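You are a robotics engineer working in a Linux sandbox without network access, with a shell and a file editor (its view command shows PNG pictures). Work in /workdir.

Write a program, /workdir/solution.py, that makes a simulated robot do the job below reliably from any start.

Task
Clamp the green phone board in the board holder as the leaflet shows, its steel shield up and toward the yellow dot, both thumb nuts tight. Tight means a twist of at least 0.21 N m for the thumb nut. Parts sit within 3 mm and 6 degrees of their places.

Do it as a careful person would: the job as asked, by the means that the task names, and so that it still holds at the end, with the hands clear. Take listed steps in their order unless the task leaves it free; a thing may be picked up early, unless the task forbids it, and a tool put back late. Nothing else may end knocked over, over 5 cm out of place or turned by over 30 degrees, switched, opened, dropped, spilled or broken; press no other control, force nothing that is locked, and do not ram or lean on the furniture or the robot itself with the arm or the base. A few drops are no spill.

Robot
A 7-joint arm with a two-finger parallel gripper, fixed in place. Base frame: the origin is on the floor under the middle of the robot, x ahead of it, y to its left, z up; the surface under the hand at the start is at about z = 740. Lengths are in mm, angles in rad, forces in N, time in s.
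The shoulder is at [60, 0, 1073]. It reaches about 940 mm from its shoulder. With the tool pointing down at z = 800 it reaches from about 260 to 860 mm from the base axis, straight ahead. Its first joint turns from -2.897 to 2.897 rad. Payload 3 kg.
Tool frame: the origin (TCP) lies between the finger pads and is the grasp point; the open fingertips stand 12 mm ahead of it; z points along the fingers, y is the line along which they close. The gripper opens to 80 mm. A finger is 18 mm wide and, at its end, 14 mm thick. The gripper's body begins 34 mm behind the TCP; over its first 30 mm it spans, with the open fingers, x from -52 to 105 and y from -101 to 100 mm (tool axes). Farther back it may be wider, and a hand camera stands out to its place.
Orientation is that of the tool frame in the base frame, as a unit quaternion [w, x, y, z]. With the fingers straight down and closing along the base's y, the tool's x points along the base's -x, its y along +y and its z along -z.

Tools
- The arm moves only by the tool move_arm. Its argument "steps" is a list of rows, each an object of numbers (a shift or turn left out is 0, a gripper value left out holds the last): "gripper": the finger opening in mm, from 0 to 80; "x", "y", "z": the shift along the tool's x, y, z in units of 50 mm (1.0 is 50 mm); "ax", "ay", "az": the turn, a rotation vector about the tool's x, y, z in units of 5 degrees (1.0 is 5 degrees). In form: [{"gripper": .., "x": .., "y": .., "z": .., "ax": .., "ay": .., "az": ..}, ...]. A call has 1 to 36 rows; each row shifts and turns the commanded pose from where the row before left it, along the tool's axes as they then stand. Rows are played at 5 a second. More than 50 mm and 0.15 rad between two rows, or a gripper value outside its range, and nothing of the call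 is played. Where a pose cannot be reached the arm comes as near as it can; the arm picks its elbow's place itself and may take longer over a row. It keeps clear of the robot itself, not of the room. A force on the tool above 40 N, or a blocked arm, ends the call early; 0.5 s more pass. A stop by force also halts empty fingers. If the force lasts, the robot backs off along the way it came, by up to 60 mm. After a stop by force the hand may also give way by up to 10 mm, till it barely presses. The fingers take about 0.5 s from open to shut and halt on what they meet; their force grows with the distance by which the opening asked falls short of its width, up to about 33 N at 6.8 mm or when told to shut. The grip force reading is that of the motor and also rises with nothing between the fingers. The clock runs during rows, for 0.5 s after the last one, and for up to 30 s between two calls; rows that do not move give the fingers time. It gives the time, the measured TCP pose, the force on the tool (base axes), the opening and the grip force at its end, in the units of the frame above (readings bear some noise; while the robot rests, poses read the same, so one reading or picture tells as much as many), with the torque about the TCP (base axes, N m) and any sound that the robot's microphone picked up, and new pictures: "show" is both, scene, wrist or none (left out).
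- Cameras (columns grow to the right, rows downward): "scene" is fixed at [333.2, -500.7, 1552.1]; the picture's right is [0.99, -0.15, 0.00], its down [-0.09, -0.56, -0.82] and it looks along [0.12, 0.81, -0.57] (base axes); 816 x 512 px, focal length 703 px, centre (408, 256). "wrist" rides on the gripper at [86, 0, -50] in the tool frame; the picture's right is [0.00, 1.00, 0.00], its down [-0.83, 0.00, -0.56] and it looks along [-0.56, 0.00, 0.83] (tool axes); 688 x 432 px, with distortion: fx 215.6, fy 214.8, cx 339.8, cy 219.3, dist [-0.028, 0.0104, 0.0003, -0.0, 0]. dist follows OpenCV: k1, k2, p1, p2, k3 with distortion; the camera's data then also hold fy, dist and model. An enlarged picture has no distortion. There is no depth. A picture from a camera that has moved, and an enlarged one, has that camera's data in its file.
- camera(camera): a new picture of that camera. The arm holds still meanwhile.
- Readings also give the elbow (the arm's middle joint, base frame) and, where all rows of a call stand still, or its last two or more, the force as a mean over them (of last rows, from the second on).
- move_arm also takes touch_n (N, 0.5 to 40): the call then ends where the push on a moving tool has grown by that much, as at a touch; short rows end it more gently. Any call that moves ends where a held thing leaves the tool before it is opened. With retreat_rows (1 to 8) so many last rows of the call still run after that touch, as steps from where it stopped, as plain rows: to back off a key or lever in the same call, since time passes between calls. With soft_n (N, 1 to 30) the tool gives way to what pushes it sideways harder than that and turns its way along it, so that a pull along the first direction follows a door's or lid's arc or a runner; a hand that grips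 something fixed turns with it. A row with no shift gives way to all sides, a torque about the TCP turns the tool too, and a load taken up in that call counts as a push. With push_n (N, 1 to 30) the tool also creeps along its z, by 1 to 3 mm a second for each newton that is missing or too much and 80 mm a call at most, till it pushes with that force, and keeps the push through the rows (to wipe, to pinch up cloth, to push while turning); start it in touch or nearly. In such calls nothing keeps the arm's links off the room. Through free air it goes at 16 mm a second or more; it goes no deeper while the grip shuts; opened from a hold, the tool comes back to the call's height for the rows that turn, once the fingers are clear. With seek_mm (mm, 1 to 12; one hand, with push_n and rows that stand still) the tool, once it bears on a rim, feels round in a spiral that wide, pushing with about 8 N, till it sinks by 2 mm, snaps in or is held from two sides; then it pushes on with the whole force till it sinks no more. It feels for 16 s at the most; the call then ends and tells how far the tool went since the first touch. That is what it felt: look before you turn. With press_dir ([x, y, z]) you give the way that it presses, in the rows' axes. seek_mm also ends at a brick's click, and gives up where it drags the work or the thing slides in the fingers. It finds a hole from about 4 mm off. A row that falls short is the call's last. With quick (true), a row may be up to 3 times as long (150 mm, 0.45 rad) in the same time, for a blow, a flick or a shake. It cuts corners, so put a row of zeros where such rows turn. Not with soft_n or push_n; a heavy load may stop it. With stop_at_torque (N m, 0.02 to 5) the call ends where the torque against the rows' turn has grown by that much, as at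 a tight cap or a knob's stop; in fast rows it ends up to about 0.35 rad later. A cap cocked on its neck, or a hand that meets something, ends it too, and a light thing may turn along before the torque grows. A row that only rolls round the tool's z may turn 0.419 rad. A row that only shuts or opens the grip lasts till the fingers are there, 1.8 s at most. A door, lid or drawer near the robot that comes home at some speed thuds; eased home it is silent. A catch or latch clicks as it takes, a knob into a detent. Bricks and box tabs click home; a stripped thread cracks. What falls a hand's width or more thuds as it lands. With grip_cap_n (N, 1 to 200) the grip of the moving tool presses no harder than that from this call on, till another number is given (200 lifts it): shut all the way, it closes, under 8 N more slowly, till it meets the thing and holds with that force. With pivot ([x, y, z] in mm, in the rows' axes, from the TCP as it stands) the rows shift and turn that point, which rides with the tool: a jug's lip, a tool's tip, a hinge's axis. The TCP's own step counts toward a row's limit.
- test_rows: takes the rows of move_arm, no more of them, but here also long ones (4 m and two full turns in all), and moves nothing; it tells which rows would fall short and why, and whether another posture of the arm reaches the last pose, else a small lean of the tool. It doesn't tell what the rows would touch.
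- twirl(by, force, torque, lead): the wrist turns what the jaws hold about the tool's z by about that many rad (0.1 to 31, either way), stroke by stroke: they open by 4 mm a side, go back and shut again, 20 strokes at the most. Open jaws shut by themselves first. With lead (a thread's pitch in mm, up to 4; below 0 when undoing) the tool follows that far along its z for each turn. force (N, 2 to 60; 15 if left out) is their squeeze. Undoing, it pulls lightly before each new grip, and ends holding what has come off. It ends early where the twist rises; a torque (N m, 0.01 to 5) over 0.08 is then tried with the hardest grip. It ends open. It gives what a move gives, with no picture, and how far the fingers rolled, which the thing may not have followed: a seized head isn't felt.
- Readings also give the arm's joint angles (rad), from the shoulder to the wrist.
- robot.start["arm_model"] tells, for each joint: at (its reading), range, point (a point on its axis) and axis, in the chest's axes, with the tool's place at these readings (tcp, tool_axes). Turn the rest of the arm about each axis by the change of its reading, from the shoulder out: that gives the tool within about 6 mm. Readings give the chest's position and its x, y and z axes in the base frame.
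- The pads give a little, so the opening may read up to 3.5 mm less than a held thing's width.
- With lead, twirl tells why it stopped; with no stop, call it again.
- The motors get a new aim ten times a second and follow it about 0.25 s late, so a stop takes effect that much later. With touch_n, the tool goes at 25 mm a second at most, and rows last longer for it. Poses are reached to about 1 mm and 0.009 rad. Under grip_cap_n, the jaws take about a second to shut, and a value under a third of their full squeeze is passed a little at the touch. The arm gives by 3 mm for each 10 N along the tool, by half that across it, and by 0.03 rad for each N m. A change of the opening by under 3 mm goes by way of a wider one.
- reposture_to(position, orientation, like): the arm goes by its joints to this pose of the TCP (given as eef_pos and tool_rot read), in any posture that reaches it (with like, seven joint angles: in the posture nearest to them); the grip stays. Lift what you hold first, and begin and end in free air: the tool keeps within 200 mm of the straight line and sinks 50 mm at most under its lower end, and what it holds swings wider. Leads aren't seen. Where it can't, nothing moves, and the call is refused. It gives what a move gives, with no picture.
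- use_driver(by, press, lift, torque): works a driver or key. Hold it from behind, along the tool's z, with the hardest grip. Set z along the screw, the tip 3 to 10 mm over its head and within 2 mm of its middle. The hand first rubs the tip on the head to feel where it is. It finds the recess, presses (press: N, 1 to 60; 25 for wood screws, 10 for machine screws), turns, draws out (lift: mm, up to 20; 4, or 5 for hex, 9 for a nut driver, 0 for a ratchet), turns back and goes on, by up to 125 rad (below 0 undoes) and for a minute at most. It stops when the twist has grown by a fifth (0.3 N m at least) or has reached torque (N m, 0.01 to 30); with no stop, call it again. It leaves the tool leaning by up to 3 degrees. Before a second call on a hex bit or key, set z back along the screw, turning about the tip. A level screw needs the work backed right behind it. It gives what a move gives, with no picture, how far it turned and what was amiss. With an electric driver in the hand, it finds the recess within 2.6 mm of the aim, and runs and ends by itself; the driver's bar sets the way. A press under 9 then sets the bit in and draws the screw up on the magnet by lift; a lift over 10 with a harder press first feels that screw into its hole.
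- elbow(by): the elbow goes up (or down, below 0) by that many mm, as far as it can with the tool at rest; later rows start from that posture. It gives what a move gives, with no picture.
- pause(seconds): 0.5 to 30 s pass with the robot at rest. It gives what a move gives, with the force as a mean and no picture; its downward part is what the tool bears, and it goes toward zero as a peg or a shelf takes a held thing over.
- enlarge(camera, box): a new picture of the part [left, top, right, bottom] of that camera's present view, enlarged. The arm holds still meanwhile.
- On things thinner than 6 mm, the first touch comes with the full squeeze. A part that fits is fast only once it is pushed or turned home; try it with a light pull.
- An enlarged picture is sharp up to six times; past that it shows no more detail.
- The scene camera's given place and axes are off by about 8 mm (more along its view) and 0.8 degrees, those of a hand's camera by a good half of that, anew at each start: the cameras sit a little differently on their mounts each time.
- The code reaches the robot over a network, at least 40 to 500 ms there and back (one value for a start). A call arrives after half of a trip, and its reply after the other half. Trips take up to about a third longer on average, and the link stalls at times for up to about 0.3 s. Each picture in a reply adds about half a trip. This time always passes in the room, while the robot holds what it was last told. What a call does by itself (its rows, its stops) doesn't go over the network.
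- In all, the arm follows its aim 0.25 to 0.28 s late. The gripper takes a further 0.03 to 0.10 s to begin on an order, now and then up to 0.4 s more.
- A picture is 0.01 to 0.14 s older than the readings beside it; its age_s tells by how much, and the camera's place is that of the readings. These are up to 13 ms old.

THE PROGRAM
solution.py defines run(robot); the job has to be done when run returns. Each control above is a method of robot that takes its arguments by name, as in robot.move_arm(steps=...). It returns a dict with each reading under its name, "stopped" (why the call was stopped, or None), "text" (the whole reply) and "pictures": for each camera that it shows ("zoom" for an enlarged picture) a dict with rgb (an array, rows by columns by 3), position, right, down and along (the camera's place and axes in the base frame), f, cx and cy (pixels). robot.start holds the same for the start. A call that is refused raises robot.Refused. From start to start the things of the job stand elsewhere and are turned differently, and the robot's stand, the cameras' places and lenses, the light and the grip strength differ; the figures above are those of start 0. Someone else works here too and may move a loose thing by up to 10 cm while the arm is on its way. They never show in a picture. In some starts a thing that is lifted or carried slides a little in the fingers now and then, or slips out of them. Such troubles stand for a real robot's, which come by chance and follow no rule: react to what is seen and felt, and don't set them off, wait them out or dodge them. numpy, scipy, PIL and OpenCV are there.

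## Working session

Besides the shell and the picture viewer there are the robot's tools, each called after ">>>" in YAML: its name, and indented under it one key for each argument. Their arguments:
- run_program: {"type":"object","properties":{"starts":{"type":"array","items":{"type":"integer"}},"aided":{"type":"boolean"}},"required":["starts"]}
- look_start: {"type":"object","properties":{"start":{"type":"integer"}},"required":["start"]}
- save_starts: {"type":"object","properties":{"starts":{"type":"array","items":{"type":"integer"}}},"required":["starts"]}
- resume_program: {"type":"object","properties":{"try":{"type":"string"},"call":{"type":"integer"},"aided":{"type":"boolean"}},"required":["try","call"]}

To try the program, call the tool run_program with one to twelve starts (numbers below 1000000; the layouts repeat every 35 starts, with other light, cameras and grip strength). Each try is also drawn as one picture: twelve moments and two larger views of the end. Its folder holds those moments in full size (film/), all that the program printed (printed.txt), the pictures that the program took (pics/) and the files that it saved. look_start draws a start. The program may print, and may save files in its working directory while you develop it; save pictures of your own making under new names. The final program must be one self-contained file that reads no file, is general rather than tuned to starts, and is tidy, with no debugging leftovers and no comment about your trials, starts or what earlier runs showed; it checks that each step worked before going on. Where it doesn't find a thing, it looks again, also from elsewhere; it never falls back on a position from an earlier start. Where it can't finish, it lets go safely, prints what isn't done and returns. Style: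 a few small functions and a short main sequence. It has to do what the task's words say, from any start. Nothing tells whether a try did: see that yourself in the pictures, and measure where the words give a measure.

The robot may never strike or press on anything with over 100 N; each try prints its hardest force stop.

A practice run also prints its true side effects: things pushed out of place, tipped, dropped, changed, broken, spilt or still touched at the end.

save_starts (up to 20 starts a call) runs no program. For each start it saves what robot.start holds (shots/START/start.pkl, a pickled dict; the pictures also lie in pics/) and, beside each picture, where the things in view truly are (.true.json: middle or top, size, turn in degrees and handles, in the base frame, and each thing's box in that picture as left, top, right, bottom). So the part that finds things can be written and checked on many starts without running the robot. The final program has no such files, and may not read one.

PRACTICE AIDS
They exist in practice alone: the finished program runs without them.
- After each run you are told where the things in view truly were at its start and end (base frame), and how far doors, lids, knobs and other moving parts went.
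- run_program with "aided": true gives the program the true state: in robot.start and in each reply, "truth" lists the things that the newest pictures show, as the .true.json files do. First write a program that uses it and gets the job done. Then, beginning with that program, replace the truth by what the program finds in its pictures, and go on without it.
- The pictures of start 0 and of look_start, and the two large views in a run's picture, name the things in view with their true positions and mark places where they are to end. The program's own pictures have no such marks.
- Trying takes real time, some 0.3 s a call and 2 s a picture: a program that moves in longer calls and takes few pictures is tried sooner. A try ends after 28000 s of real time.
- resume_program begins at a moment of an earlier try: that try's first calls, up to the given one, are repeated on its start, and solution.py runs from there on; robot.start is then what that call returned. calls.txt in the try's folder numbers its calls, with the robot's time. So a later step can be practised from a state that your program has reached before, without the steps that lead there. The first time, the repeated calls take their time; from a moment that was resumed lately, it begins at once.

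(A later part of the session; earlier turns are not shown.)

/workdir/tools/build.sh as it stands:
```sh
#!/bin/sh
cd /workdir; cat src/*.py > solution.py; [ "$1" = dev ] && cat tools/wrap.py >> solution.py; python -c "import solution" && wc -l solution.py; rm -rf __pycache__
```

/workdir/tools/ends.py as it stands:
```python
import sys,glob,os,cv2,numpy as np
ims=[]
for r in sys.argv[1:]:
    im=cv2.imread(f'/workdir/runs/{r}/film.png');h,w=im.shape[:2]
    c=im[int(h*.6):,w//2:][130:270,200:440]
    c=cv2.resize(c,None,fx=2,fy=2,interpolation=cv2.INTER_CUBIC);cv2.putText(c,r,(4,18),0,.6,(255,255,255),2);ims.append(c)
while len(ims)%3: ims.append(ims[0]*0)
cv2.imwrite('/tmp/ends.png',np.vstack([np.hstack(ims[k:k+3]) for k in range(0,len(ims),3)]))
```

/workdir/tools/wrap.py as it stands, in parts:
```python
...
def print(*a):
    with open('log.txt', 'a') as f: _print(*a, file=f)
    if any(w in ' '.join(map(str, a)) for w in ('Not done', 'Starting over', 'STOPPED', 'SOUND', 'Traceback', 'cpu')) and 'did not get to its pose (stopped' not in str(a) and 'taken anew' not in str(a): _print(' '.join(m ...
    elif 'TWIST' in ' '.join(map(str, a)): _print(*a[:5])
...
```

```bash
cd /workdir; cat src/e_arm.py src/f_bench.py src/g_plan.py
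```

```text
# ---------------------------------------------------------------- the arm

class Trouble(Exception):
    """A step did not work out."""


def hand_pose(position, heading, pitch=0.0, roll=0.0):
    """The tool pointing down, its camera looking along heading; a pitch above zero swings the fingers toward the camera."""
    return flat(*position, heading) @ pose(turn=(0, np.pi, 0)) @ pose(turn=(0, pitch, 0)) @ pose(turn=(roll, 0, 0))


def bearing(point):
    return np.arctan2(*(point[:2] - SHOULDER[:2])[::-1])


def wrist_turn(T):
    """How far the last joint stands from the middle of its range."""
    return (yaw_of(T) - bearing(apply(T, (0, 0, -207))) - np.pi / 4) % (2 * np.pi) - np.pi


def reachable(T, spare=0.0):
    x, y, z = apply(inv(T), SHOULDER)
    outward = T[:2, 2] @ unit(T[:2, 3] - SHOULDER[:2])
    return 300 < np.hypot(z + 207, np.hypot(x, y) - 88) < 715 - spare and abs(wrist_turn(T)) < 2.68 and abs(outward) < 0.65


def within_reach(T):
    """The pose, drawn toward the robot as far as the arm needs."""
    for _ in range(30):
        if not reachable(T, 10):
            T = pose(apply(flat(yaw=bearing(T[:3, 3])), (-10, 0, 0))) @ T
    return T


def path(A, B, step):
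    """Poses on the straight way from A to B, turning the way round that the wrist allows."""
    swing = wrist_turn(B) - wrist_turn(A) + bearing(apply(B, (0, 0, -207))) - bearing(apply(A, (0, 0, -207)))
    lean = turn_of(inv(flat(yaw=swing) @ A) @ B)
    count = int(max(apart(A, B) / step, (abs(swing) + np.linalg.norm(lean)) / 0.135)) + 1
    poses = []
    for t in np.linspace(0, 1, count + 1):
        poses.append(flat(yaw=t * swing) @ A @ pose(turn=t * lean))
        poses[-1][:3, 3] = (1 - t) * A[:3, 3] + t * B[:3, 3]
    return poses


def rows_along(poses):
    steps = [inv(a) @ b for a, b in zip(poses, poses[1:])]
    return [dict(zip(("x", "y", "z", "ax", "ay", "az"), map(float, (*s[:3, 3] / 50, *np.degrees(turn_of(s)) / 5)))) for s in steps]


class Arm:
    """The robot's calls in terms of tool poses, reckoned in the frame of the hand camera's readings."""

    def __init__(self, robot):
        self.robot, self.mount, self.offset, self.held = robot, np.eye(4), np.zeros(3), None
        self.note(robot.start)

    def note(self, reply):
        w, x, y, z = reply["tool_rot"]
        self.reply, self.opening = reply, reply["gripper_width"]
        self.T = pose(reply["eef_pos"] + self.offset, Rotation.from_quat((x, y, z, w)).as_rotvec())
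        return reply["stopped"]

    def play(self, rows, **options):
        """Plays rows of any number; returns why they were stopped, or None."""
        for first in range(0, len(rows), 36):
            if self.note(self.robot.move_arm(steps=rows[first:first + 36], **options)):
                return self.reply["stopped"]
        return None

    def move(self, *targets):
        poses = [self.T]
        for target in targets:
            poses += path(poses[-1], target, 20 if self.held else 40)[1:] + [target]
        stopped = self.play(rows_along(poses + poses[-1:]))
        if stopped or apart(self.T, targets[-1]) > 8:
            raise Trouble(f"the arm did not get to its pose ({stopped})")

    def settle(self, target):
        """Goes to a pose close by, and corrects till it is met."""
        for _ in range(4):
            self.move(target)
            if apart(self.T, target) < 0.55:
                return

    def feel(self, target, force):
        """Goes up or down toward the target till something pushes back; returns how far it fell short."""
        way = np.sign(target[2, 3] - self.T[2, 3])
        self.play(rows_along(path(self.T, target, 4)), touch_n=force)
        return way * (target[2, 3] - self.T[2, 3])

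    def grip(self, opening):
        for _ in range(3):
            if not self.play([{"gripper": float(opening)}, {"z": 0.0}]):
                return

    def raise_elbow(self):
        """With its elbow up, the arm has room to the robot's own body."""
        for _ in range(3):
            before = self.reply["elbow"][2]
            self.note(self.robot.elbow(by=40))
            if self.reply["elbow"][2] < before + 3:
                return

    def clear(self, T):
        """The pose, raised till the hand and what it holds pass over everything on the holder."""
        load = [Thing(self.held.part, T @ self.held.in_hand)] if self.held else []
        return raised(T, max(0, 64 - lowest(Thing(hand_shape(80), T), *load)))

    def look(self, points=None):
        """A picture from the hand camera, enlarged round the given points if there are any."""
        if points is None:
            picture = self.robot.camera(camera="wrist")["pictures"]["wrist"]
        else:
            lens = View(self.robot.start["pictures"]["wrist"], self.mount)
            lens.reported = self.T @ CAMERA_IN_TOOL
            pixels = np.clip(lens.project(points), 0, lens.size)
            half = max(*(np.ptp(pixels, axis=0) / lens.size / 2 + 0.012), 1 / 12) * lens.size
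            middle = np.clip((pixels.min(0) + pixels.max(0)) / 2, half, lens.size - half)
            frame = np.clip([middle - half, middle + half], 0, lens.size)
            picture = self.robot.enlarge(camera="wrist", box=[int(v) for v in frame.flat])["pictures"]["zoom"]
        view = View(picture, self.mount, round(self.opening))
        self.T = view.reported @ inv(CAMERA_IN_TOOL)
        self.offset = self.T[:3, 3] - self.reply["eef_pos"]
        return view


def viewpoint(point, heading, height, back, pitch=0.0, roll=0.0):
    """The tool pose that puts the camera so high above a point and so far back from it."""
    T = hand_pose(apply(flat(*point, heading), (-back, 0, height)), heading, pitch, roll)
    return T @ pose(-CAMERA_IN_TOOL[:3, 3])


# ---------------------------------------------------------------- finding things

LOOKOUTS = ((0, 0, 0), (130, -30, 0.5), (-130, -30, -0.5), (0, -120, 0.9))    # shift and turn from the base
BASE_VIEWS = ((-1.0, 125, 70, 0, 0), (0.2, 190, 90, 0, 0.3), (1.2, 210, 0, 0.45, 0), (2.1, 125, 70, 0, 0), (3.2, 190, 60, 0, -0.3))
ALL_ROUND = np.radians(range(0, 360, 30))
LYING = (4, 4, 0.01, 1e-4, 1e-4, 0.1), (8, 4, 2, 1)     # spreads and reaches of a fit
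ANYHOW = (5, 5, 5, 0.12, 0.12, 0.1), (8, 4, 2, 1.2)
NEARBY = (3, 3, 3, 0.06, 0.06, 0.06), (6, 3, 1.5, 0.8)
SNUG = (1.5, 1.5, 1.5, 0.03, 0.03, 0.04), (3, 1.5, 0.8)
ON_STUD = (0.3, 0.3, 3, 0.01, 0.01, 0.1), (5, 2.5, 1.2, 0.8)
HELD = (0.5, 1, 4, 0.05, 0.1, 0.05), (6, 3, 1.5, 0.8)


def around(thing, margin):
    """The corners of a box with a margin round a thing."""
    shape = thing.shape
    return apply(thing.T, shape.corners + margin * np.sign(shape.corners - shape.corners.mean(0)) * [1, 1, 0.3])


def lookout(base, x=0, y=0, turn=0):
    return within_reach(viewpoint(apply(base, (x, y, 0)), yaw_of(base) + np.pi / 2 + turn, 370, 110, 0.26))


def facing_robot(T):
    return T if (T - pose(SHOULDER))[:2, 3] @ T[:2, 1] > 0 else T @ flat(yaw=np.pi)


def find_base(arm):
    """Looks for the holder's plate with the scene camera, and then at each likely place with the hand camera."""
    for _ in range(3):
        top = TopMap(View(arm.robot.camera(camera="scene")["pictures"]["scene"]), SHOULDER, 950, BASE_Z, 4)
        for _, guess in top.rectangles(top.masks["grey"], top.masks["table"], BASE.size[:2], 3, 36):
            arm.move(raised(arm.T, max(0, TABLE_Z + 330 - arm.T[2, 3])), lookout(facing_robot(guess)))
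            near = TopMap(arm.look(), guess[:3, 3], 230, BASE_Z, 2)
            guess = facing_robot(near.rectangles(near.masks["grey"], 1 - near.masks["grey"], BASE.size[:2], 1, 60)[0][1])
            view = arm.look(around(Thing(BASE, guess), 25))
            found = fit_base(guess, [view])
            if found.outline > 0.6 and found.circles > 0.3:
                return found, view
    raise Trouble("the board holder is not to be seen")


def fit_base(T, views):
    return fit(BASE, T, views, (8, 8, 0.01, 1e-5, 1e-5, 0.03), (12, 6, 3, 1.5, 1.2), mount_spread=(3, 3, 9, 0.009, 0.009, 0.009))


def measure_base(arm):
    """Views the plate from all sides: that gives its pose and how the hand camera sits on its mount."""
    for turn in (0, 0.2, -0.2):
        found, view = find_base(arm)
        views, middle = [view], found.T[:3, 3]
        for heading, *stance in BASE_VIEWS:
            arm.mount = found.mount
            arm.move(within_reach(viewpoint(middle, bearing(middle) + heading + turn, *stance)))
            views.append(arm.look(around(Thing(BASE, found.T), 15)))
            found = fit_base(found.T, views)
        arm.mount = found.mount if found.outline > 0.65 else np.eye(4)
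        if found.outline > 0.65:
            return found.T
    raise Trouble("the views of the board holder do not agree")


def find_leaflet(view, base):
    """The leaflet leans back from the straight edge where the table's colour ends behind the holder."""
    top = TopMap(view, base[:3, 3], 420, TABLE_Z, 2)
    strip = np.stack(np.meshgrid(np.arange(-150, 151, 6), np.arange(2, 30, 3), 0), -1).reshape(-1, 3)
    edges = [base @ flat(0, y, -12, turn) for y in range(70, 340, 3) for turn in np.arange(-0.6, 0.61, 0.03)]
    table = functools.partial(top.at, top.masks["table"])
    edge = max(edges, key=lambda T: np.mean(table(apply(T, strip * [1, -1, 1])) - table(apply(T, strip))))
    return Thing(LEAFLET, edge @ pose(turn=(-0.42, 0, 0)))


def find_dot(arm, base):
    """Toward which end of the plate the yellow dot lies: 1 or -1."""
    for shift in LOOKOUTS:
        arm.move(lookout(base, *shift))
        top = TopMap(arm.look(around(Thing(BASE, base), 5)), base[:3, 3], 120, BASE_Z, 1)
        on_plate = apply(inv(base), top.points[top.masks["brass"] > 0])
        on_plate = on_plate[np.all(abs(on_plate[:, :2]) < (60, 37), 1)]
        if len(on_plate) > 25:
            return np.sign(np.median(on_plate[:, 0]))
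    raise Trouble("the yellow dot is not to be seen")


def laid(part, guess, eye, turns, yaws, height=0):
    """A part in each of some turns, resting at a height over the table on the line of sight to a guess."""
    ray, poses = (eye - guess[:3, 3]) / (eye[2] - guess[2, 3]), []
    for turn, yaw in itertools.product(turns, yaws):
        T = flat(*guess[:3, 3], yaw_of(guess) + yaw) @ pose(turn=turn) @ pose(-part.middle)
        poses.append(pose(ray * (height - lowest(Thing(part, T)))) @ T)
    return poses


def recognise(part, guess, view, others, seats):
    """The part's pose near a guess: in a seat, lying or standing on the table, or else tilted or on top of something."""
    eye, level = view.camera[:3, 3], [(0, 0, 0), *part.flips]
    tilts = [*level, (0.3, 0, 0), (-0.3, 0, 0), (0, 0.15, 0), (0, -0.15, 0)]
    seats = [T @ flat(z=height, yaw=height / 17) for T in seats for height in ((0, 3, 6) if part is NUT else (0,))]
    stages = [([T for T in seats if apart(T, guess) < 45], *SNUG)]
    stages += [(laid(part, guess, eye, level, part.lookalikes), *LYING)] * (part is not BOARD)
    stages += [(laid(part, guess, eye, part.sides, ALL_ROUND), *ANYHOW)]
    stages += [(laid(part, guess @ flat(shift), eye, tilts, part.lookalikes, height), *ANYHOW)
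               for height in (0, 12, 25) for shift in (0, 15, -15)]
    return best_fit(part, stages, view, others)


def recognise_fallen(part, guess, view, others):
    """The pose of a part that lies any way up: fits from many turns, then again and again from round the best ones."""
    turns, random = [*part.flips, *part.sides, (0.6, 0, 0), (-0.6, 0, 0), (0, 0.5, 0), (0, -0.5, 0)], np.random.default_rng(0)
    starts = [T for height in (0, 12, 25) for T in laid(part, guess, view.camera[:3, 3], turns, ALL_ROUND, height)]
    for _ in range(4):
        fits = [fit(part, T, [view], *ANYHOW, others) for T in starts]
        fits.sort(key=lambda found: 10 * max(2, sunk(Thing(part, found.T), others)) - found.evidence)
        starts = [found.T @ pose(random.normal(0, 4 * k, 3), random.normal(0, 0.25 * k, 3)) for found in fits[:10] for k in [0] + 7 * [1]]
    return best_fit(part, [(starts, *ANYHOW)], view, others)


class Bench:
    """What is known to stand on the table."""

    def __init__(self, arm):
        self.arm, self.base = arm, measure_base(arm)
        self.seated, self.loose, self.tried, self.stand, self.top = [], [], [], None, None
        arm.move(lookout(self.base))
        self.leaflet = find_leaflet(arm.look(), self.base)
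        dot = find_dot(arm, self.base)
        ends = [self.base @ flat(yaw=turn) for turn in (0, np.pi)]
        self.seats = {BLOCK: [end @ flat(STUD_X - 2) for end in ends],
                      BOARD: [ends[int(dot > 0)] @ flat(z=12.1)],
                      BAR: [end @ flat(STUD_X - 2, 0, 13.7) for end in ends],
                      NUT: [end @ flat(STUD_X, 0, 21.7) for end in ends]}

    def free_seats(self, part):
        return [T for T in self.seats[part] if not any(thing.shape is part and apart(thing.T, T) < 20 for thing in self.seated)]

    def in_seat(self, thing):
        """Whether a part is level at one of its seats; a nut may still stand high on its stud."""
        off = min((inv(seat) @ thing.T for seat in self.seats[thing.shape]), key=lambda T: np.linalg.norm(T[:3, 3]))
        placed = np.hypot(*off[:2, 3]) < 2.5 and tilt_of(off) < 0.07
        return placed and (abs(off[2, 3]) < 12 if thing.shape is NUT else abs(off[2, 3]) < 2.2 and abs(yaw_of(off)) < 0.09)

    def knows(self, part, T, within):
        """Whether a known part of this kind is near the line of sight to a pose."""
        eye = apply(self.arm.T, CAMERA_IN_TOOL[:3, 3])
        known = [thing.T[:3, 3] for thing in self.things() if thing.shape is part]
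        return any(np.linalg.norm(np.cross(point - eye, unit(T[:3, 3] - eye))) < within for point in known)

    def things(self, but=None):
        known = (Thing(BASE, self.base), self.leaflet, self.stand, *self.seated, *self.loose)
        return [thing for thing in known if thing and thing is not but]

    def travel(self, target):
        """Goes up, across and down to a pose; turns the hand over the holder where the straight way nears the leaflet."""
        start, end = self.arm.clear(self.arm.T), self.arm.clear(target)
        room = [gap(Thing(hand_shape(80), T), self.leaflet) if reachable(T) else -99 for T in path(start, end, 25)]
        if min(room) > min(15, room[0] - 2, room[-1] - 2):
            return self.arm.move(start, end, target)
        hub = apply(self.base, (0, -100, max(start[2, 3], end[2, 3]) - BASE_Z))
        self.arm.move(start, *(pose(hub, turn_of(T)) for T in (start, end)), end, target)

    def search(self, part, fallen=False):
        """Adds the loose parts of one kind that the last lookout shows."""
        mask, seats = self.top.masks[part.colour], self.free_seats(part)
        missing = len(seats)
        for score, guess in self.top.rectangles(mask, 1 - mask, part.size[:2], 6, 1 if part is NUT else 24):
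            if missing and score > (0.25 if fallen else 0.45) and not self.knows(part, guess, 0.75 * part.size[1]):
                view = self.arm.look(around(Thing(part, guess), 25))
                T = recognise_fallen(part, guess, view, self.things()) if fallen else recognise(part, guess, view, self.things(), seats)
                if T is not None and not self.knows(part, T, 12):
                    self.loose.append(Thing(part, T))
                    missing -= 1

    def search_stand(self):
        """The stand on which the board lies, and which it may hide for the most part."""
        black = self.top.masks["black"]
        for _, guess in self.top.rectangles(np.maximum(black, 0.6 * self.top.masks["green"]), 1 - black, STAND.size[:2], 3):
            view = self.arm.look(around(Thing(STAND, guess), 25))
            starts = [flat(*guess[:2, 3], TABLE_Z, yaw_of(guess)) @ flat(x, y) for x in (-7, 0, 7) for y in (-7, 0, 7)]
            found = max((fit(STAND, T, [view], *LYING, self.things()) for T in starts), key=lambda found: found.evidence)
            if found.outline > 0.45:
                return Thing(STAND, found.T)
        return None

    def survey(self, wanted, first):
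        """Finds the loose parts afresh, from one lookout after another till there are some of the wanted kind; returns these."""
        for fallen, shift in itertools.product((False, True), np.roll(LOOKOUTS, -first, 0)):
            self.travel(lookout(self.base, *shift))
            self.arm.grip(80)
            self.top, self.loose = TopMap(self.arm.look(), apply(self.base, (0, -40, 0)), 450, TABLE_Z + 10, 2), []
            before_leaflet = apply(inv(self.leaflet.T), self.top.points)[..., 1] < 0
            self.top.masks = {name: mask * before_leaflet for name, mask in self.top.masks.items()}
            for part in self.seats:
                self.search(part)
            if fallen:
                self.search(wanted, fallen)
            self.stand = self.stand or self.search_stand()
            found = [thing for thing in self.loose if thing.shape is wanted]
            if found:
                break
        return found


# ---------------------------------------------------------------- choosing grasps and places

PITCHES = (0, 0.15, -0.15, 0.23, 0.3, -0.3, 0.34, 0.38, -0.38, 0.42, 0.46, 0.5, 0.54, 0.58, 0.62, 0.7, 0.9, 1.1, 1.25)
PITCHED_HANDS = np.array([hand_pose((0, 0, 0), 0, pitch) for pitch in np.arange(-0.4, 1.45, 0.05)])
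TWISTS = (0.15, -0.15, 0.3, -0.3, 0.5, -0.5, 0.75, -0.75)
DETOUR = 60     # the cost of putting a part down on the way, to take it anew


class Grasp(NamedTuple):
    part: Part
    in_hand: np.ndarray
    width: float
    opening: float
    twist: float        # by how much the closing fingers turn the part

    def hand_at(self, T):
        return T @ inv(self.in_hand)

    def hand_for(self, thing):
        return self.hand_at(thing.T @ flat(yaw=self.twist))


def grasps(thing):
    """All ways to take a thing that keep the hand above the table, as (cost, grasp), the plainest first."""
    part, found = thing.shape, []
    for hold in (hold for hold in part.holds if tilt_of(thing.T @ hold.frame) < 0.8):
        ways = [(place, 0) for place in hold.places]
        ways += [(0, twist) for twist in TWISTS if part is not BOARD and hold.places[-1] > 15 and abs(twist) * hold.width < 18]
        for (place, twist), pitch, bite, spare in itertools.product(ways, PITCHES, hold.bites, (12, 5)):
            opening = round((hold.width + 19 * np.sin(abs(twist))) / np.cos(twist) + spare)
            T = thing.T @ hold.frame @ hand_pose((place, 0, 12 * np.cos(pitch) + 9 * np.sin(abs(pitch)) - bite), 0, pitch)
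            lift = max(0, 0.1 - lowest(Thing(hand_shape(opening), T)))
            if bite - lift > 0.7 * min(hold.bites):
                cost = (15 + 80 / bite) * abs(pitch) + 0.5 * abs(place) + 2 * (hold.bites[0] - bite + lift) + 0.5 * (12 - spare)
                cost += 40 * abs(twist) ** 0.5 + 20 * tilt_of(thing.T @ hold.frame)
                found.append((cost, Grasp(part, inv(raised(T, lift)) @ thing.T, hold.width, opening, twist)))
    return sorted(found, key=lambda option: option[0])


def crowding(things, T, opening):
    """The cost of bringing the hand down to a pose: it grows as the room shrinks, and is endless where it cannot be done.
    A pose where the hand may graze something is a last resort; the last of the way down is made by feel."""
    hand = Thing(hand_shape(opening), T)
    if lowest(hand) < -2 or not (reachable(T) and reachable(raised(T, 60))):
        return np.inf
    room = min(gap(hand, thing) for thing in things)
    return np.inf if room < -1.5 else 0.4 * max(0, 5 - room) ** 2 + 150 * (room < 0.4) + 0.3 * abs(wrist_turn(T))


def best_place(things, grasp, places):
    """Of places given as (cost, pose), the one where the held part is best put: (cost, pose)."""
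    options = [(cost + crowding(things, grasp.hand_at(T), round(grasp.width + 6)), T) for cost, T in places]
    return min(options, key=lambda option: option[0], default=(np.inf, None))


def open_seats(bench, part):
    return [(0, T @ flat(yaw=k * np.pi / 3)) for T in bench.free_seats(part) for k in range(6 if part is NUT else 1)]


def set_down(grasp):
    """The held part on the table, as near upright as the hand's pitch can bring it: (what is still amiss, pose)."""
    loads = PITCHED_HANDS @ grasp.in_hand
    hand, part = ((poses[:, 2, :3] @ shape.vertices.T + poses[:, 2, 3:]).min(1)
                  for shape, poses in ((hand_shape(grasp.opening), PITCHED_HANDS), (grasp.part, loads)))
    amiss = np.arccos(np.clip(loads[:, 2, 2], -1, 1)) + 0.1 * np.maximum(0, part - hand)
    best = amiss.argmin()
    return amiss[best], raised(loads[best], TABLE_Z - min(hand[best], part[best]))


def spare_places(bench, grasp):
    """Where a part can wait for a better grasp: the board's stand, and bare spots of the table in easy reach."""
    top, middle, rest = bench.top, apply(bench.base, (0, -120, 0)), set_down(grasp)[1]
    bare = top.share(top.masks["table"], 2 * [grasp.part.size.max() + 60], 0)[::12, ::12] > 0.98
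    spots = sorted(top.points[::12, ::12][bare], key=lambda point: np.linalg.norm(point - middle))[:8]
    yaw = yaw_of(bench.free_seats(grasp.part)[0]) - yaw_of(rest)
    places = [(10 + 3 * abs(turn), flat(*spot[:2], 0, yaw + turn) @ rest) for spot in spots for turn in np.radians(range(-180, 180, 45))]
    if grasp.part is BOARD and bench.stand:
        places += [(0, bench.stand.T @ flat(z=12, yaw=turn)) for turn in (0, np.pi)]
    return places


def best_grasp(bench, thing):
    """The grasp that suits both the thing's place and a seat, or else brings it nearest to that: (cost, grasp).
    One that has been tried in vain costs more."""
    others, seats, best = bench.things(but=thing), open_seats(bench, thing.shape), (np.inf, None)
    for cost, grasp in grasps(thing):
        hand = Thing(hand_shape(grasp.opening), grasp.hand_for(thing))
        if cost < best[0]:
            cost += max(crowding(others, hand.T, opening) for opening in (grasp.opening, round(grasp.width)))
            cost += 15 * sum(alike(hand.T, T, 5) for T in bench.tried)
        if cost < best[0] and gap(hand, thing) > -1.6:
            cost += min(best_place(others, grasp, seats)[0], DETOUR * (1 + 2 * set_down(grasp)[0]))
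            best = (cost, grasp) if cost < best[0] else best
    return best
```

```bash
cd /workdir; python tools/ends.py $(cd runs; ls -d 043_*); python -c "
import cv2; print(cv2.imread('/tmp/ends.png').shape)"
```

```text
(1120, 1440, 3)
```

View /tmp/ends.png

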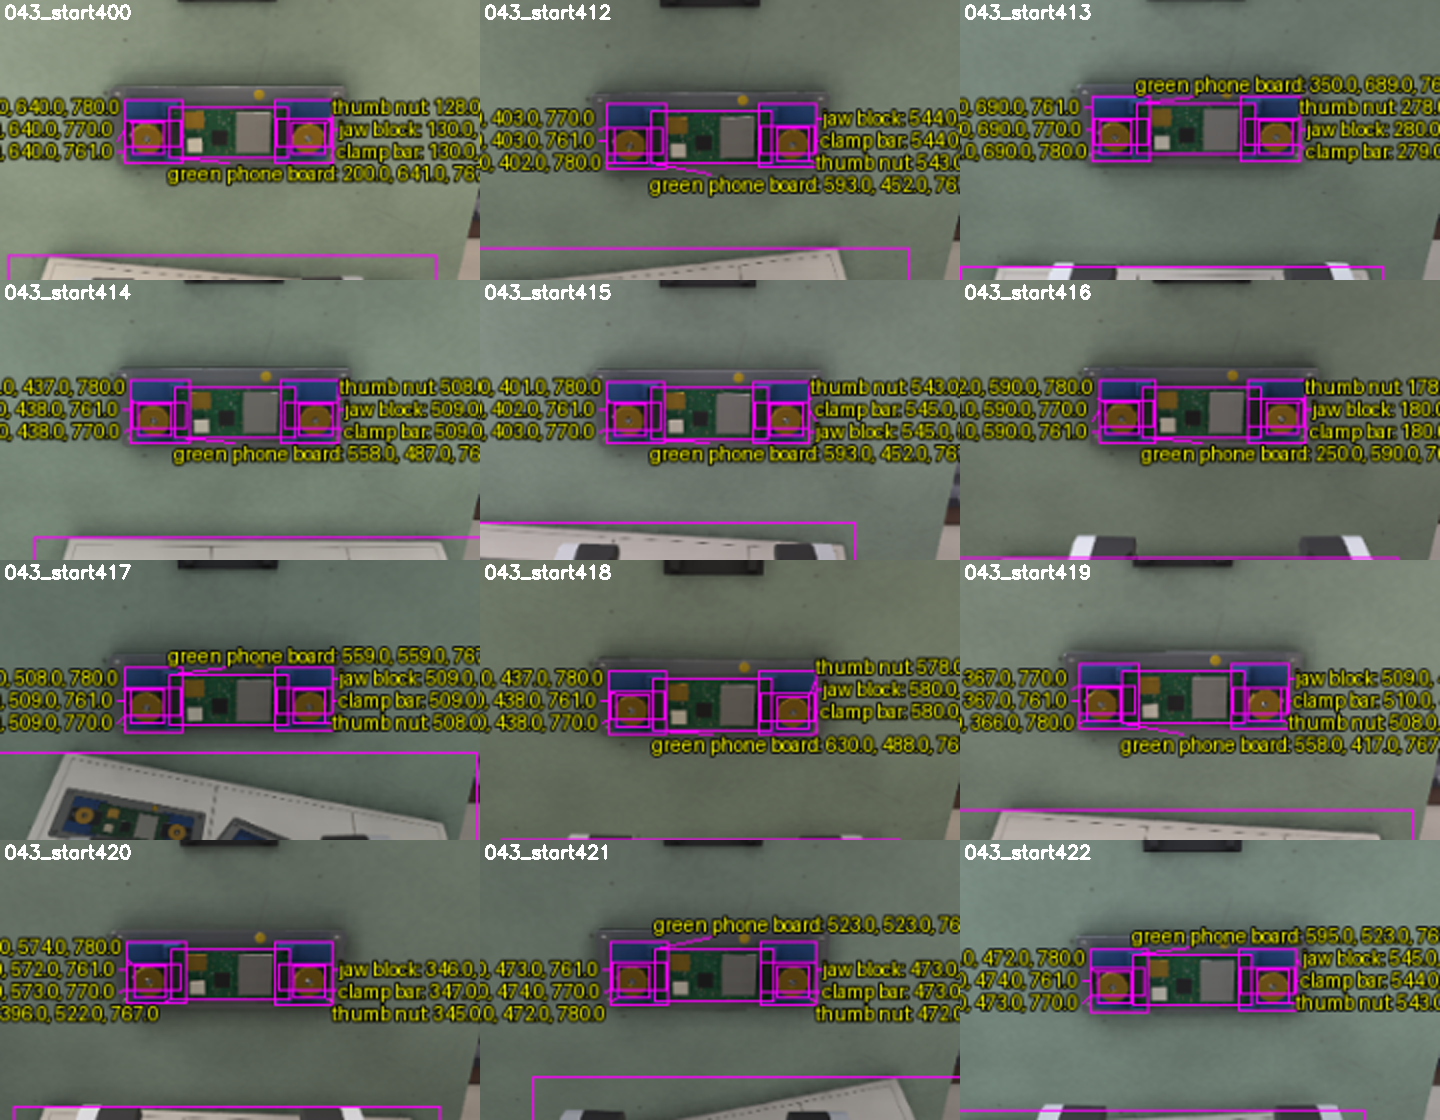

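```bash
cd /workdir; tools/build.sh; cp solution.py /tmp/final_v3.py; grep -n "open(\|truth\|pickle\|imwrite\|TODO\|debug\|print(" solution.py; python -m pyflakes solution.py 2>/dev/null | head; ls runs | grep -o 'start[0-9]*' | sort -u | sed 's/start//' | sort -n | tr '\n' ' '
```

```text
1120 solution.py
1057:            print(f"A thumb nut is tight at {twist:.2f} N m.")
1073:            print("Starting over:", trouble)
1094:            print("Starting over:", trouble)
1116:        print("Not done:", trouble)
1120:        print("Not done: still loose are", ", ".join(part.name for part in undone))
0 1 2 3 4 5 6 7 8 9 10 11 12 13 14 15 16 17 18 19 20 21 22 23 24 25 26 27 28 29 30 31 32 33 34 35 36 37 38 39 40 41 42 43 44 45 46 47 48 49 50 51 52 53 54 55 56 57 58 59 68 70 71 72 73 74 75 76 77 78 79 80 81 82 83 84 85 86 87 88 89 90 91 92 93 94 103 105 106 107 108 109 113 114 118 206 246 251 273 275 287 289 298 310 316 318 353 400 401 402 403 404 405 406 407 408 409 410 411 412 413 414 415 416 417 418 419 420 421 422 
```

>>> run_program:
  starts: [423,424,425,426,427,428,429,430,431,432,433,434]

```text
start 423: the program ran to its end; ended at 732 s after 305 calls; force stops 0; side effects: none; picture: runs/044_start423/film.png
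truly, at the start (base frame, mm): jaw block middle [568.0, 522.0, 749.0], turned 3.0 degrees; clamp bar middle [597.0, 172.0, 744.0], turned 155.0 degrees; jaw block middle [787.0, 154.0, 749.0], turned -13.0 degrees; clamp bar middle [670.0, 255.0, 744.0], turned 100.0 degrees; green phone board middle [468.0, 297.0, 755.0], turned -38.0 degrees; thumb nut middle [695.0, 422.0, 747.0], turned -125.0 degrees; thumb nut middle [309.0, 422.0, 747.0], turned 105.0 degrees
truly, at the end (base frame, mm): jaw block middle [545.0, 431.0, 761.0], turned 135.0 degrees; clamp bar middle [644.0, 332.0, 770.0], turned -45.0 degrees; jaw block middle [644.0, 332.0, 761.0], turned -45.0 degrees; clamp bar middle [545.0, 431.0, 770.0], turned 135.0 degrees; green phone board middle [595.0, 382.0, 767.0], turned -45.0 degrees; thumb nut middle [645.0, 331.0, 780.0], turned -22.0 degrees; thumb nut middle [543.0, 433.0, 780.0], turned 124.0 degrees; board holder leaflet middle [791.0, 552.0, 873.0], turned -39.0 degrees
A thumb nut is tight at 0.34 N m.
A thumb nut is tight at 0.36 N m.

start 424: the program ran to its end; ended at 853 s after 302 calls; force stops 0; side effects: none; picture: runs/044_start424/film.png
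truly, at the start (base frame, mm): jaw block middle [323.0, 469.0, 749.0], turned 55.0 degrees; clamp bar middle [218.0, 457.0, 744.0], turned 71.0 degrees; jaw block middle [599.0, 163.0, 749.0], turned 38.0 degrees; clamp bar middle [612.0, 480.0, 744.0], turned -103.0 degrees; green phone board middle [455.0, 281.0, 750.0], turned -37.0 degrees; thumb nut middle [520.0, 562.0, 747.0], turned -43.0 degrees; thumb nut middle [553.0, 231.0, 747.0], turned 161.0 degrees
truly, at the end (base frame, mm): jaw block middle [573.0, 403.0, 761.0], turned -45.0 degrees; clamp bar middle [573.0, 403.0, 770.0], turned -45.0 degrees; jaw block middle [474.0, 503.0, 761.0], turned 136.0 degrees; clamp bar middle [474.0, 502.0, 770.0], turned 135.0 degrees; green phone board middle [524.0, 453.0, 767.0], turned -45.0 degrees; thumb nut middle [574.0, 402.0, 780.0], turned -87.0 degrees; thumb nut middle [472.0, 503.0, 780.0], turned -148.0 degrees; board holder leaflet middle [745.0, 576.0, 873.0], turned -50.0 degrees
Starting over: the clamp bar is not seen where it should be
A thumb nut is tight at 0.35 N m.
A thumb nut is tight at 0.35 N m.

start 425: the program ran to its end; ended at 883 s after 332 calls; force stops 0; side effects: none; picture: runs/044_start425/film.png
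truly, at the start (base frame, mm): jaw block middle [499.0, 696.0, 749.0], turned 132.0 degrees; clamp bar middle [302.0, 574.0, 744.0], turned 65.0 degrees; jaw block middle [604.0, 399.0, 749.0], turned -114.0 degrees; clamp bar middle [500.0, 318.0, 744.0], turned 15.0 degrees; green phone board middle [449.0, 417.0, 750.0], turned -55.0 degrees; thumb nut middle [383.0, 668.0, 747.0], turned -58.0 degrees; thumb nut middle [268.0, 669.0, 747.0], turned -159.0 degrees
truly, at the end (base frame, mm): jaw block middle [538.0, 509.0, 761.0], turned -46.0 degrees; clamp bar middle [439.0, 609.0, 770.0], turned 135.0 degrees; jaw block middle [439.0, 609.0, 761.0], turned 136.0 degrees; clamp bar middle [537.0, 509.0, 770.0], turned -44.0 degrees; green phone board middle [489.0, 559.0, 767.0], turned -45.0 degrees; thumb nut middle [539.0, 508.0, 780.0], turned -90.0 degrees; thumb nut middle [437.0, 609.0, 780.0], turned 176.0 degrees; board holder leaflet middle [710.0, 741.0, 873.0], turned -42.0 degrees
Starting over: the jaw block is not seen where it should be
Starting over: the jaw block did not come along
A thumb nut is tight at 0.36 N m.
A thumb nut is tight at 0.37 N m.

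start 426: the program ran to its end; ended at 788 s after 300 calls; force stops 0; side effects: none; picture: runs/044_start426/film.png
truly, at the start (base frame, mm): jaw block middle [625.0, 559.0, 749.0], turned 75.0 degrees; clamp bar middle [454.0, 437.0, 744.0], turned -33.0 degrees; jaw block middle [784.0, 310.0, 749.0], turned -145.0 degrees; clamp bar middle [668.0, 257.0, 744.0], turned -76.0 degrees; green phone board middle [557.0, 314.0, 755.0], turned -64.0 degrees; thumb nut middle [521.0, 560.0, 747.0], turned 163.0 degrees; thumb nut middle [790.0, 219.0, 747.0], turned 174.0 degrees
truly, at the end (base frame, mm): jaw block middle [580.0, 466.0, 761.0], turned 135.0 degrees; clamp bar middle [580.0, 466.0, 770.0], turned 135.0 degrees; jaw block middle [679.0, 367.0, 761.0], turned -45.0 degrees; clamp bar middle [679.0, 368.0, 770.0], turned -45.0 degrees; green phone board middle [630.0, 417.0, 767.0], turned -45.0 degrees; thumb nut middle [680.0, 366.0, 780.0], turned -141.0 degrees; thumb nut middle [579.0, 468.0, 780.0], turned -144.0 degrees; board holder leaflet middle [830.0, 595.0, 873.0], turned -40.0 degrees
A thumb nut is tight at 0.37 N m.
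Starting over: the thumb nut is not seen where it should be
A thumb nut is tight at 0.36 N m.

start 427: the program ran to its end; ended at 898 s after 323 calls; force stops 0; side effects: none; picture: runs/044_start427/film.png
truly, at the start (base frame, mm): jaw block middle [416.0, 692.0, 749.0], turned 99.0 degrees; clamp bar middle [309.0, 567.0, 744.0], turned -175.0 degrees; jaw block middle [518.0, 321.0, 749.0], turned 139.0 degrees; clamp bar middle [682.0, 448.0, 744.0], turned 162.0 degrees; green phone board middle [450.0, 444.0, 752.0], turned -33.0 degrees; thumb nut middle [267.0, 525.0, 747.0], turned -114.0 degrees; thumb nut middle [567.0, 561.0, 747.0], turned -125.0 degrees
truly, at the end (base frame, mm): jaw block middle [538.0, 509.0, 761.0], turned -46.0 degrees; clamp bar middle [438.0, 608.0, 770.0], turned 135.0 degrees; jaw block middle [439.0, 609.0, 761.0], turned 135.0 degrees; clamp bar middle [538.0, 509.0, 770.0], turned -45.0 degrees; green phone board middle [489.0, 559.0, 767.0], turned -45.0 degrees; thumb nut middle [539.0, 508.0, 780.0], turned -122.0 degrees; thumb nut middle [437.0, 609.0, 780.0], turned -23.0 degrees; board holder leaflet middle [698.0, 756.0, 873.0], turned -36.0 degrees
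Starting over: the phone board has to be taken anew
A thumb nut is tight at 0.33 N m.
A thumb nut is tight at 0.35 N m.

start 428: the program ran to its end; ended at 904 s after 308 calls; force stops 0; side effects: none; picture: runs/044_start428/film.png
truly, at the start (base frame, mm): jaw block middle [714.0, 364.0, 749.0], turned -101.0 degrees; clamp bar middle [350.0, 528.0, 744.0], turned -101.0 degrees; jaw block middle [606.0, 149.0, 749.0], turned 112.0 degrees; clamp bar middle [483.0, 534.0, 744.0], turned -99.0 degrees; green phone board middle [491.0, 255.0, 751.0], turned -38.0 degrees; thumb nut middle [525.0, 367.0, 747.0], turned -56.0 degrees; thumb nut middle [356.0, 427.0, 747.0], turned 122.0 degrees
truly, at the end (base frame, mm): jaw block middle [608.0, 368.0, 761.0], turned -46.0 degrees; clamp bar middle [609.0, 368.0, 770.0], turned -45.0 degrees; jaw block middle [509.0, 467.0, 761.0], turned 135.0 degrees; clamp bar middle [509.0, 467.0, 770.0], turned 135.0 degrees; green phone board middle [559.0, 418.0, 767.0], turned -45.0 degrees; thumb nut middle [610.0, 366.0, 780.0], turned -30.0 degrees; thumb nut middle [508.0, 468.0, 780.0], turned 152.0 degrees; board holder leaflet middle [748.0, 600.0, 873.0], turned -40.0 degrees
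Starting over: the jaw block is not seen where it should be
A thumb nut is tight at 0.34 N m.
A thumb nut is tight at 0.35 N m.

start 429: the program ran to its end; ended at 794 s after 305 calls; force stops 0; side effects: none; picture: runs/044_start429/film.png
truly, at the start (base frame, mm): jaw block middle [378.0, 704.0, 749.0], turned 88.0 degrees; clamp bar middle [521.0, 724.0, 744.0], turned -76.0 degrees; jaw block middle [599.0, 313.0, 749.0], turned -49.0 degrees; clamp bar middle [503.0, 340.0, 744.0], turned 135.0 degrees; green phone board middle [427.0, 483.0, 755.0], turned -39.0 degrees; thumb nut middle [533.0, 480.0, 747.0], turned -19.0 degrees; thumb nut middle [291.0, 548.0, 747.0], turned -156.0 degrees
truly, at the end (base frame, mm): jaw block middle [474.0, 644.0, 761.0], turned 135.0 degrees; clamp bar middle [573.0, 544.0, 770.0], turned -45.0 degrees; jaw block middle [573.0, 545.0, 761.0], turned -45.0 degrees; clamp bar middle [474.0, 643.0, 770.0], turned 135.0 degrees; green phone board middle [524.0, 594.0, 767.0], turned -45.0 degrees; thumb nut middle [574.0, 543.0, 780.0], turned 35.0 degrees; thumb nut middle [472.0, 645.0, 780.0], turned -180.0 degrees; board holder leaflet middle [771.0, 728.0, 873.0], turned -35.0 degrees
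Starting over: the clamp bar has to be taken anew
A thumb nut is tight at 0.36 N m.
A thumb nut is tight at 0.38 N m.

start 430: the program ran to its end; ended at 751 s after 301 calls; force stops 0; side effects: none; picture: runs/044_start430/film.png
truly, at the start (base frame, mm): jaw block middle [672.0, 439.0, 749.0], turned 36.0 degrees; clamp bar middle [794.0, 425.0, 744.0], turned -15.0 degrees; jaw block middle [848.0, 106.0, 749.0], turned -115.0 degrees; clamp bar middle [731.0, 153.0, 744.0], turned 22.0 degrees; green phone board middle [598.0, 302.0, 755.0], turned -78.0 degrees; thumb nut middle [829.0, 280.0, 747.0], turned 175.0 degrees; thumb nut middle [637.0, 122.0, 747.0], turned 45.0 degrees
truly, at the end (base frame, mm): jaw block middle [740.0, 370.0, 761.0], turned 90.0 degrees; clamp bar middle [740.0, 230.0, 770.0], turned -89.0 degrees; jaw block middle [740.0, 230.0, 761.0], turned -89.0 degrees; clamp bar middle [739.0, 370.0, 770.0], turned 89.0 degrees; green phone board middle [739.0, 300.0, 767.0], turned -90.0 degrees; thumb nut middle [740.0, 228.0, 780.0], turned 39.0 degrees; thumb nut middle [740.0, 372.0, 780.0], turned 45.0 degrees; board holder leaflet middle [1021.0, 334.0, 873.0], turned -91.0 degrees
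A thumb nut is tight at 0.33 N m.
A thumb nut is tight at 0.35 N m.

start 431: the program ran to its end; ended at 759 s after 309 calls; force stops 0; side effects: none; picture: runs/044_start431/film.png
truly, at the start (base frame, mm): jaw block middle [431.0, 618.0, 749.0], turned 159.0 degrees; clamp bar middle [571.0, 563.0, 744.0], turned -28.0 degrees; jaw block middle [754.0, 335.0, 749.0], turned -27.0 degrees; clamp bar middle [415.0, 454.0, 744.0], turned 177.0 degrees; green phone board middle [369.0, 390.0, 751.0], turned -42.0 degrees; thumb nut middle [343.0, 528.0, 747.0], turned -96.0 degrees; thumb nut middle [275.0, 495.0, 747.0], turned -102.0 degrees
truly, at the end (base frame, mm): jaw block middle [474.0, 502.0, 761.0], turned 135.0 degrees; clamp bar middle [573.0, 402.0, 770.0], turned -45.0 degrees; jaw block middle [573.0, 403.0, 761.0], turned -45.0 degrees; clamp bar middle [474.0, 502.0, 770.0], turned 135.0 degrees; green phone board middle [524.0, 452.0, 767.0], turned -45.0 degrees; thumb nut middle [574.0, 402.0, 780.0], turned -117.0 degrees; thumb nut middle [472.0, 503.0, 780.0], turned -118.0 degrees; board holder leaflet middle [730.0, 645.0, 873.0], turned -39.0 degrees
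A thumb nut is tight at 0.34 N m.
A thumb nut is tight at 0.33 N m.

start 432: the program ran to its end; ended at 820 s after 305 calls; force stops 0; side effects: none; picture: runs/044_start432/film.png
truly, at the start (base frame, mm): jaw block middle [427.0, 690.0, 749.0], turned 63.0 degrees; clamp bar middle [200.0, 675.0, 744.0], turned 148.0 degrees; jaw block middle [561.0, 534.0, 749.0], turned -36.0 degrees; clamp bar middle [447.0, 286.0, 744.0], turned 155.0 degrees; green phone board middle [274.0, 474.0, 755.0], turned -33.0 degrees; thumb nut middle [203.0, 548.0, 747.0], turned -59.0 degrees; thumb nut middle [325.0, 555.0, 747.0], turned -94.0 degrees
truly, at the end (base frame, mm): jaw block middle [333.0, 644.0, 761.0], turned 136.0 degrees; clamp bar middle [333.0, 643.0, 770.0], turned 135.0 degrees; jaw block middle [432.0, 545.0, 761.0], turned -46.0 degrees; clamp bar middle [431.0, 544.0, 770.0], turned -45.0 degrees; green phone board middle [383.0, 595.0, 767.0], turned -45.0 degrees; thumb nut middle [331.0, 645.0, 780.0], turned -92.0 degrees; thumb nut middle [433.0, 543.0, 780.0], turned -60.0 degrees; board holder leaflet middle [581.0, 760.0, 873.0], turned -43.0 degrees
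Starting over: the jaw block is not seen where it should be
A thumb nut is tight at 0.35 N m.
A thumb nut is tight at 0.36 N m.

start 433: the program ran to its end; ended at 833 s after 306 calls; force stops 1, the hardest at 40 N; side effects: none; picture: runs/044_start433/film.png
truly, at the start (base frame, mm): jaw block middle [470.0, 744.0, 749.0], turned -62.0 degrees; clamp bar middle [399.0, 546.0, 744.0], turned -23.0 degrees; jaw block middle [671.0, 323.0, 749.0], turned -60.0 degrees; clamp bar middle [431.0, 362.0, 744.0], turned 125.0 degrees; green phone board middle [516.0, 430.0, 751.0], turned -44.0 degrees; thumb nut middle [312.0, 563.0, 747.0], turned 126.0 degrees; thumb nut middle [678.0, 464.0, 747.0], turned -53.0 degrees
truly, at the end (base frame, mm): jaw block middle [608.0, 508.0, 761.0], turned -45.0 degrees; clamp bar middle [608.0, 508.0, 770.0], turned -44.0 degrees; jaw block middle [509.0, 608.0, 761.0], turned 135.0 degrees; clamp bar middle [510.0, 608.0, 770.0], turned 136.0 degrees; green phone board middle [559.0, 558.0, 767.0], turned -45.0 degrees; thumb nut middle [508.0, 609.0, 780.0], turned 132.0 degrees; thumb nut middle [610.0, 508.0, 780.0], turned -96.0 degrees; board holder leaflet middle [773.0, 735.0, 873.0], turned -36.0 degrees
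A thumb nut is tight at 0.32 N m.
A thumb nut is tight at 0.37 N m.

start 434: the program ran to its end; ended at 758 s after 322 calls; force stops 0; side effects: none; picture: runs/044_start434/film.png
truly, at the start (base frame, mm): jaw block middle [504.0, 529.0, 749.0], turned 16.0 degrees; clamp bar middle [646.0, 253.0, 744.0], turned -30.0 degrees; jaw block middle [747.0, 302.0, 749.0], turned 50.0 degrees; clamp bar middle [593.0, 182.0, 744.0], turned -25.0 degrees; green phone board middle [530.0, 328.0, 755.0], turned -40.0 degrees; thumb nut middle [405.0, 373.0, 747.0], turned -139.0 degrees; thumb nut middle [575.0, 375.0, 747.0], turned 3.0 degrees
truly, at the end (base frame, mm): jaw block middle [679.0, 367.0, 761.0], turned -45.0 degrees; clamp bar middle [679.0, 367.0, 770.0], turned -45.0 degrees; jaw block middle [581.0, 467.0, 761.0], turned 135.0 degrees; clamp bar middle [580.0, 467.0, 770.0], turned 135.0 degrees; green phone board middle [630.0, 417.0, 767.0], turned -45.0 degrees; thumb nut middle [579.0, 468.0, 780.0], turned -149.0 degrees; thumb nut middle [680.0, 366.0, 780.0], turned 31.0 degrees; board holder leaflet middle [848.0, 586.0, 873.0], turned -39.0 degrees
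A thumb nut is tight at 0.40 N m.
A thumb nut is tight at 0.34 N m.
```

```bash
cd /workdir; python tools/ends.py $(cd runs; ls -d 044_*); grep -n -i "stop\|force" runs/044_start433/calls.txt | head -20; ls runs/044_start433; sed -n 1,5p runs/044_start433/calls.txt | cut -c1-250
```

```text
calls.txt
film
film.png
pics
printed.txt
solution.py
1 1.0 s elbow
2 1.2 s camera
3 5.7 s move_arm
4 6.0 s camera
5 6.8 s enlarge
```

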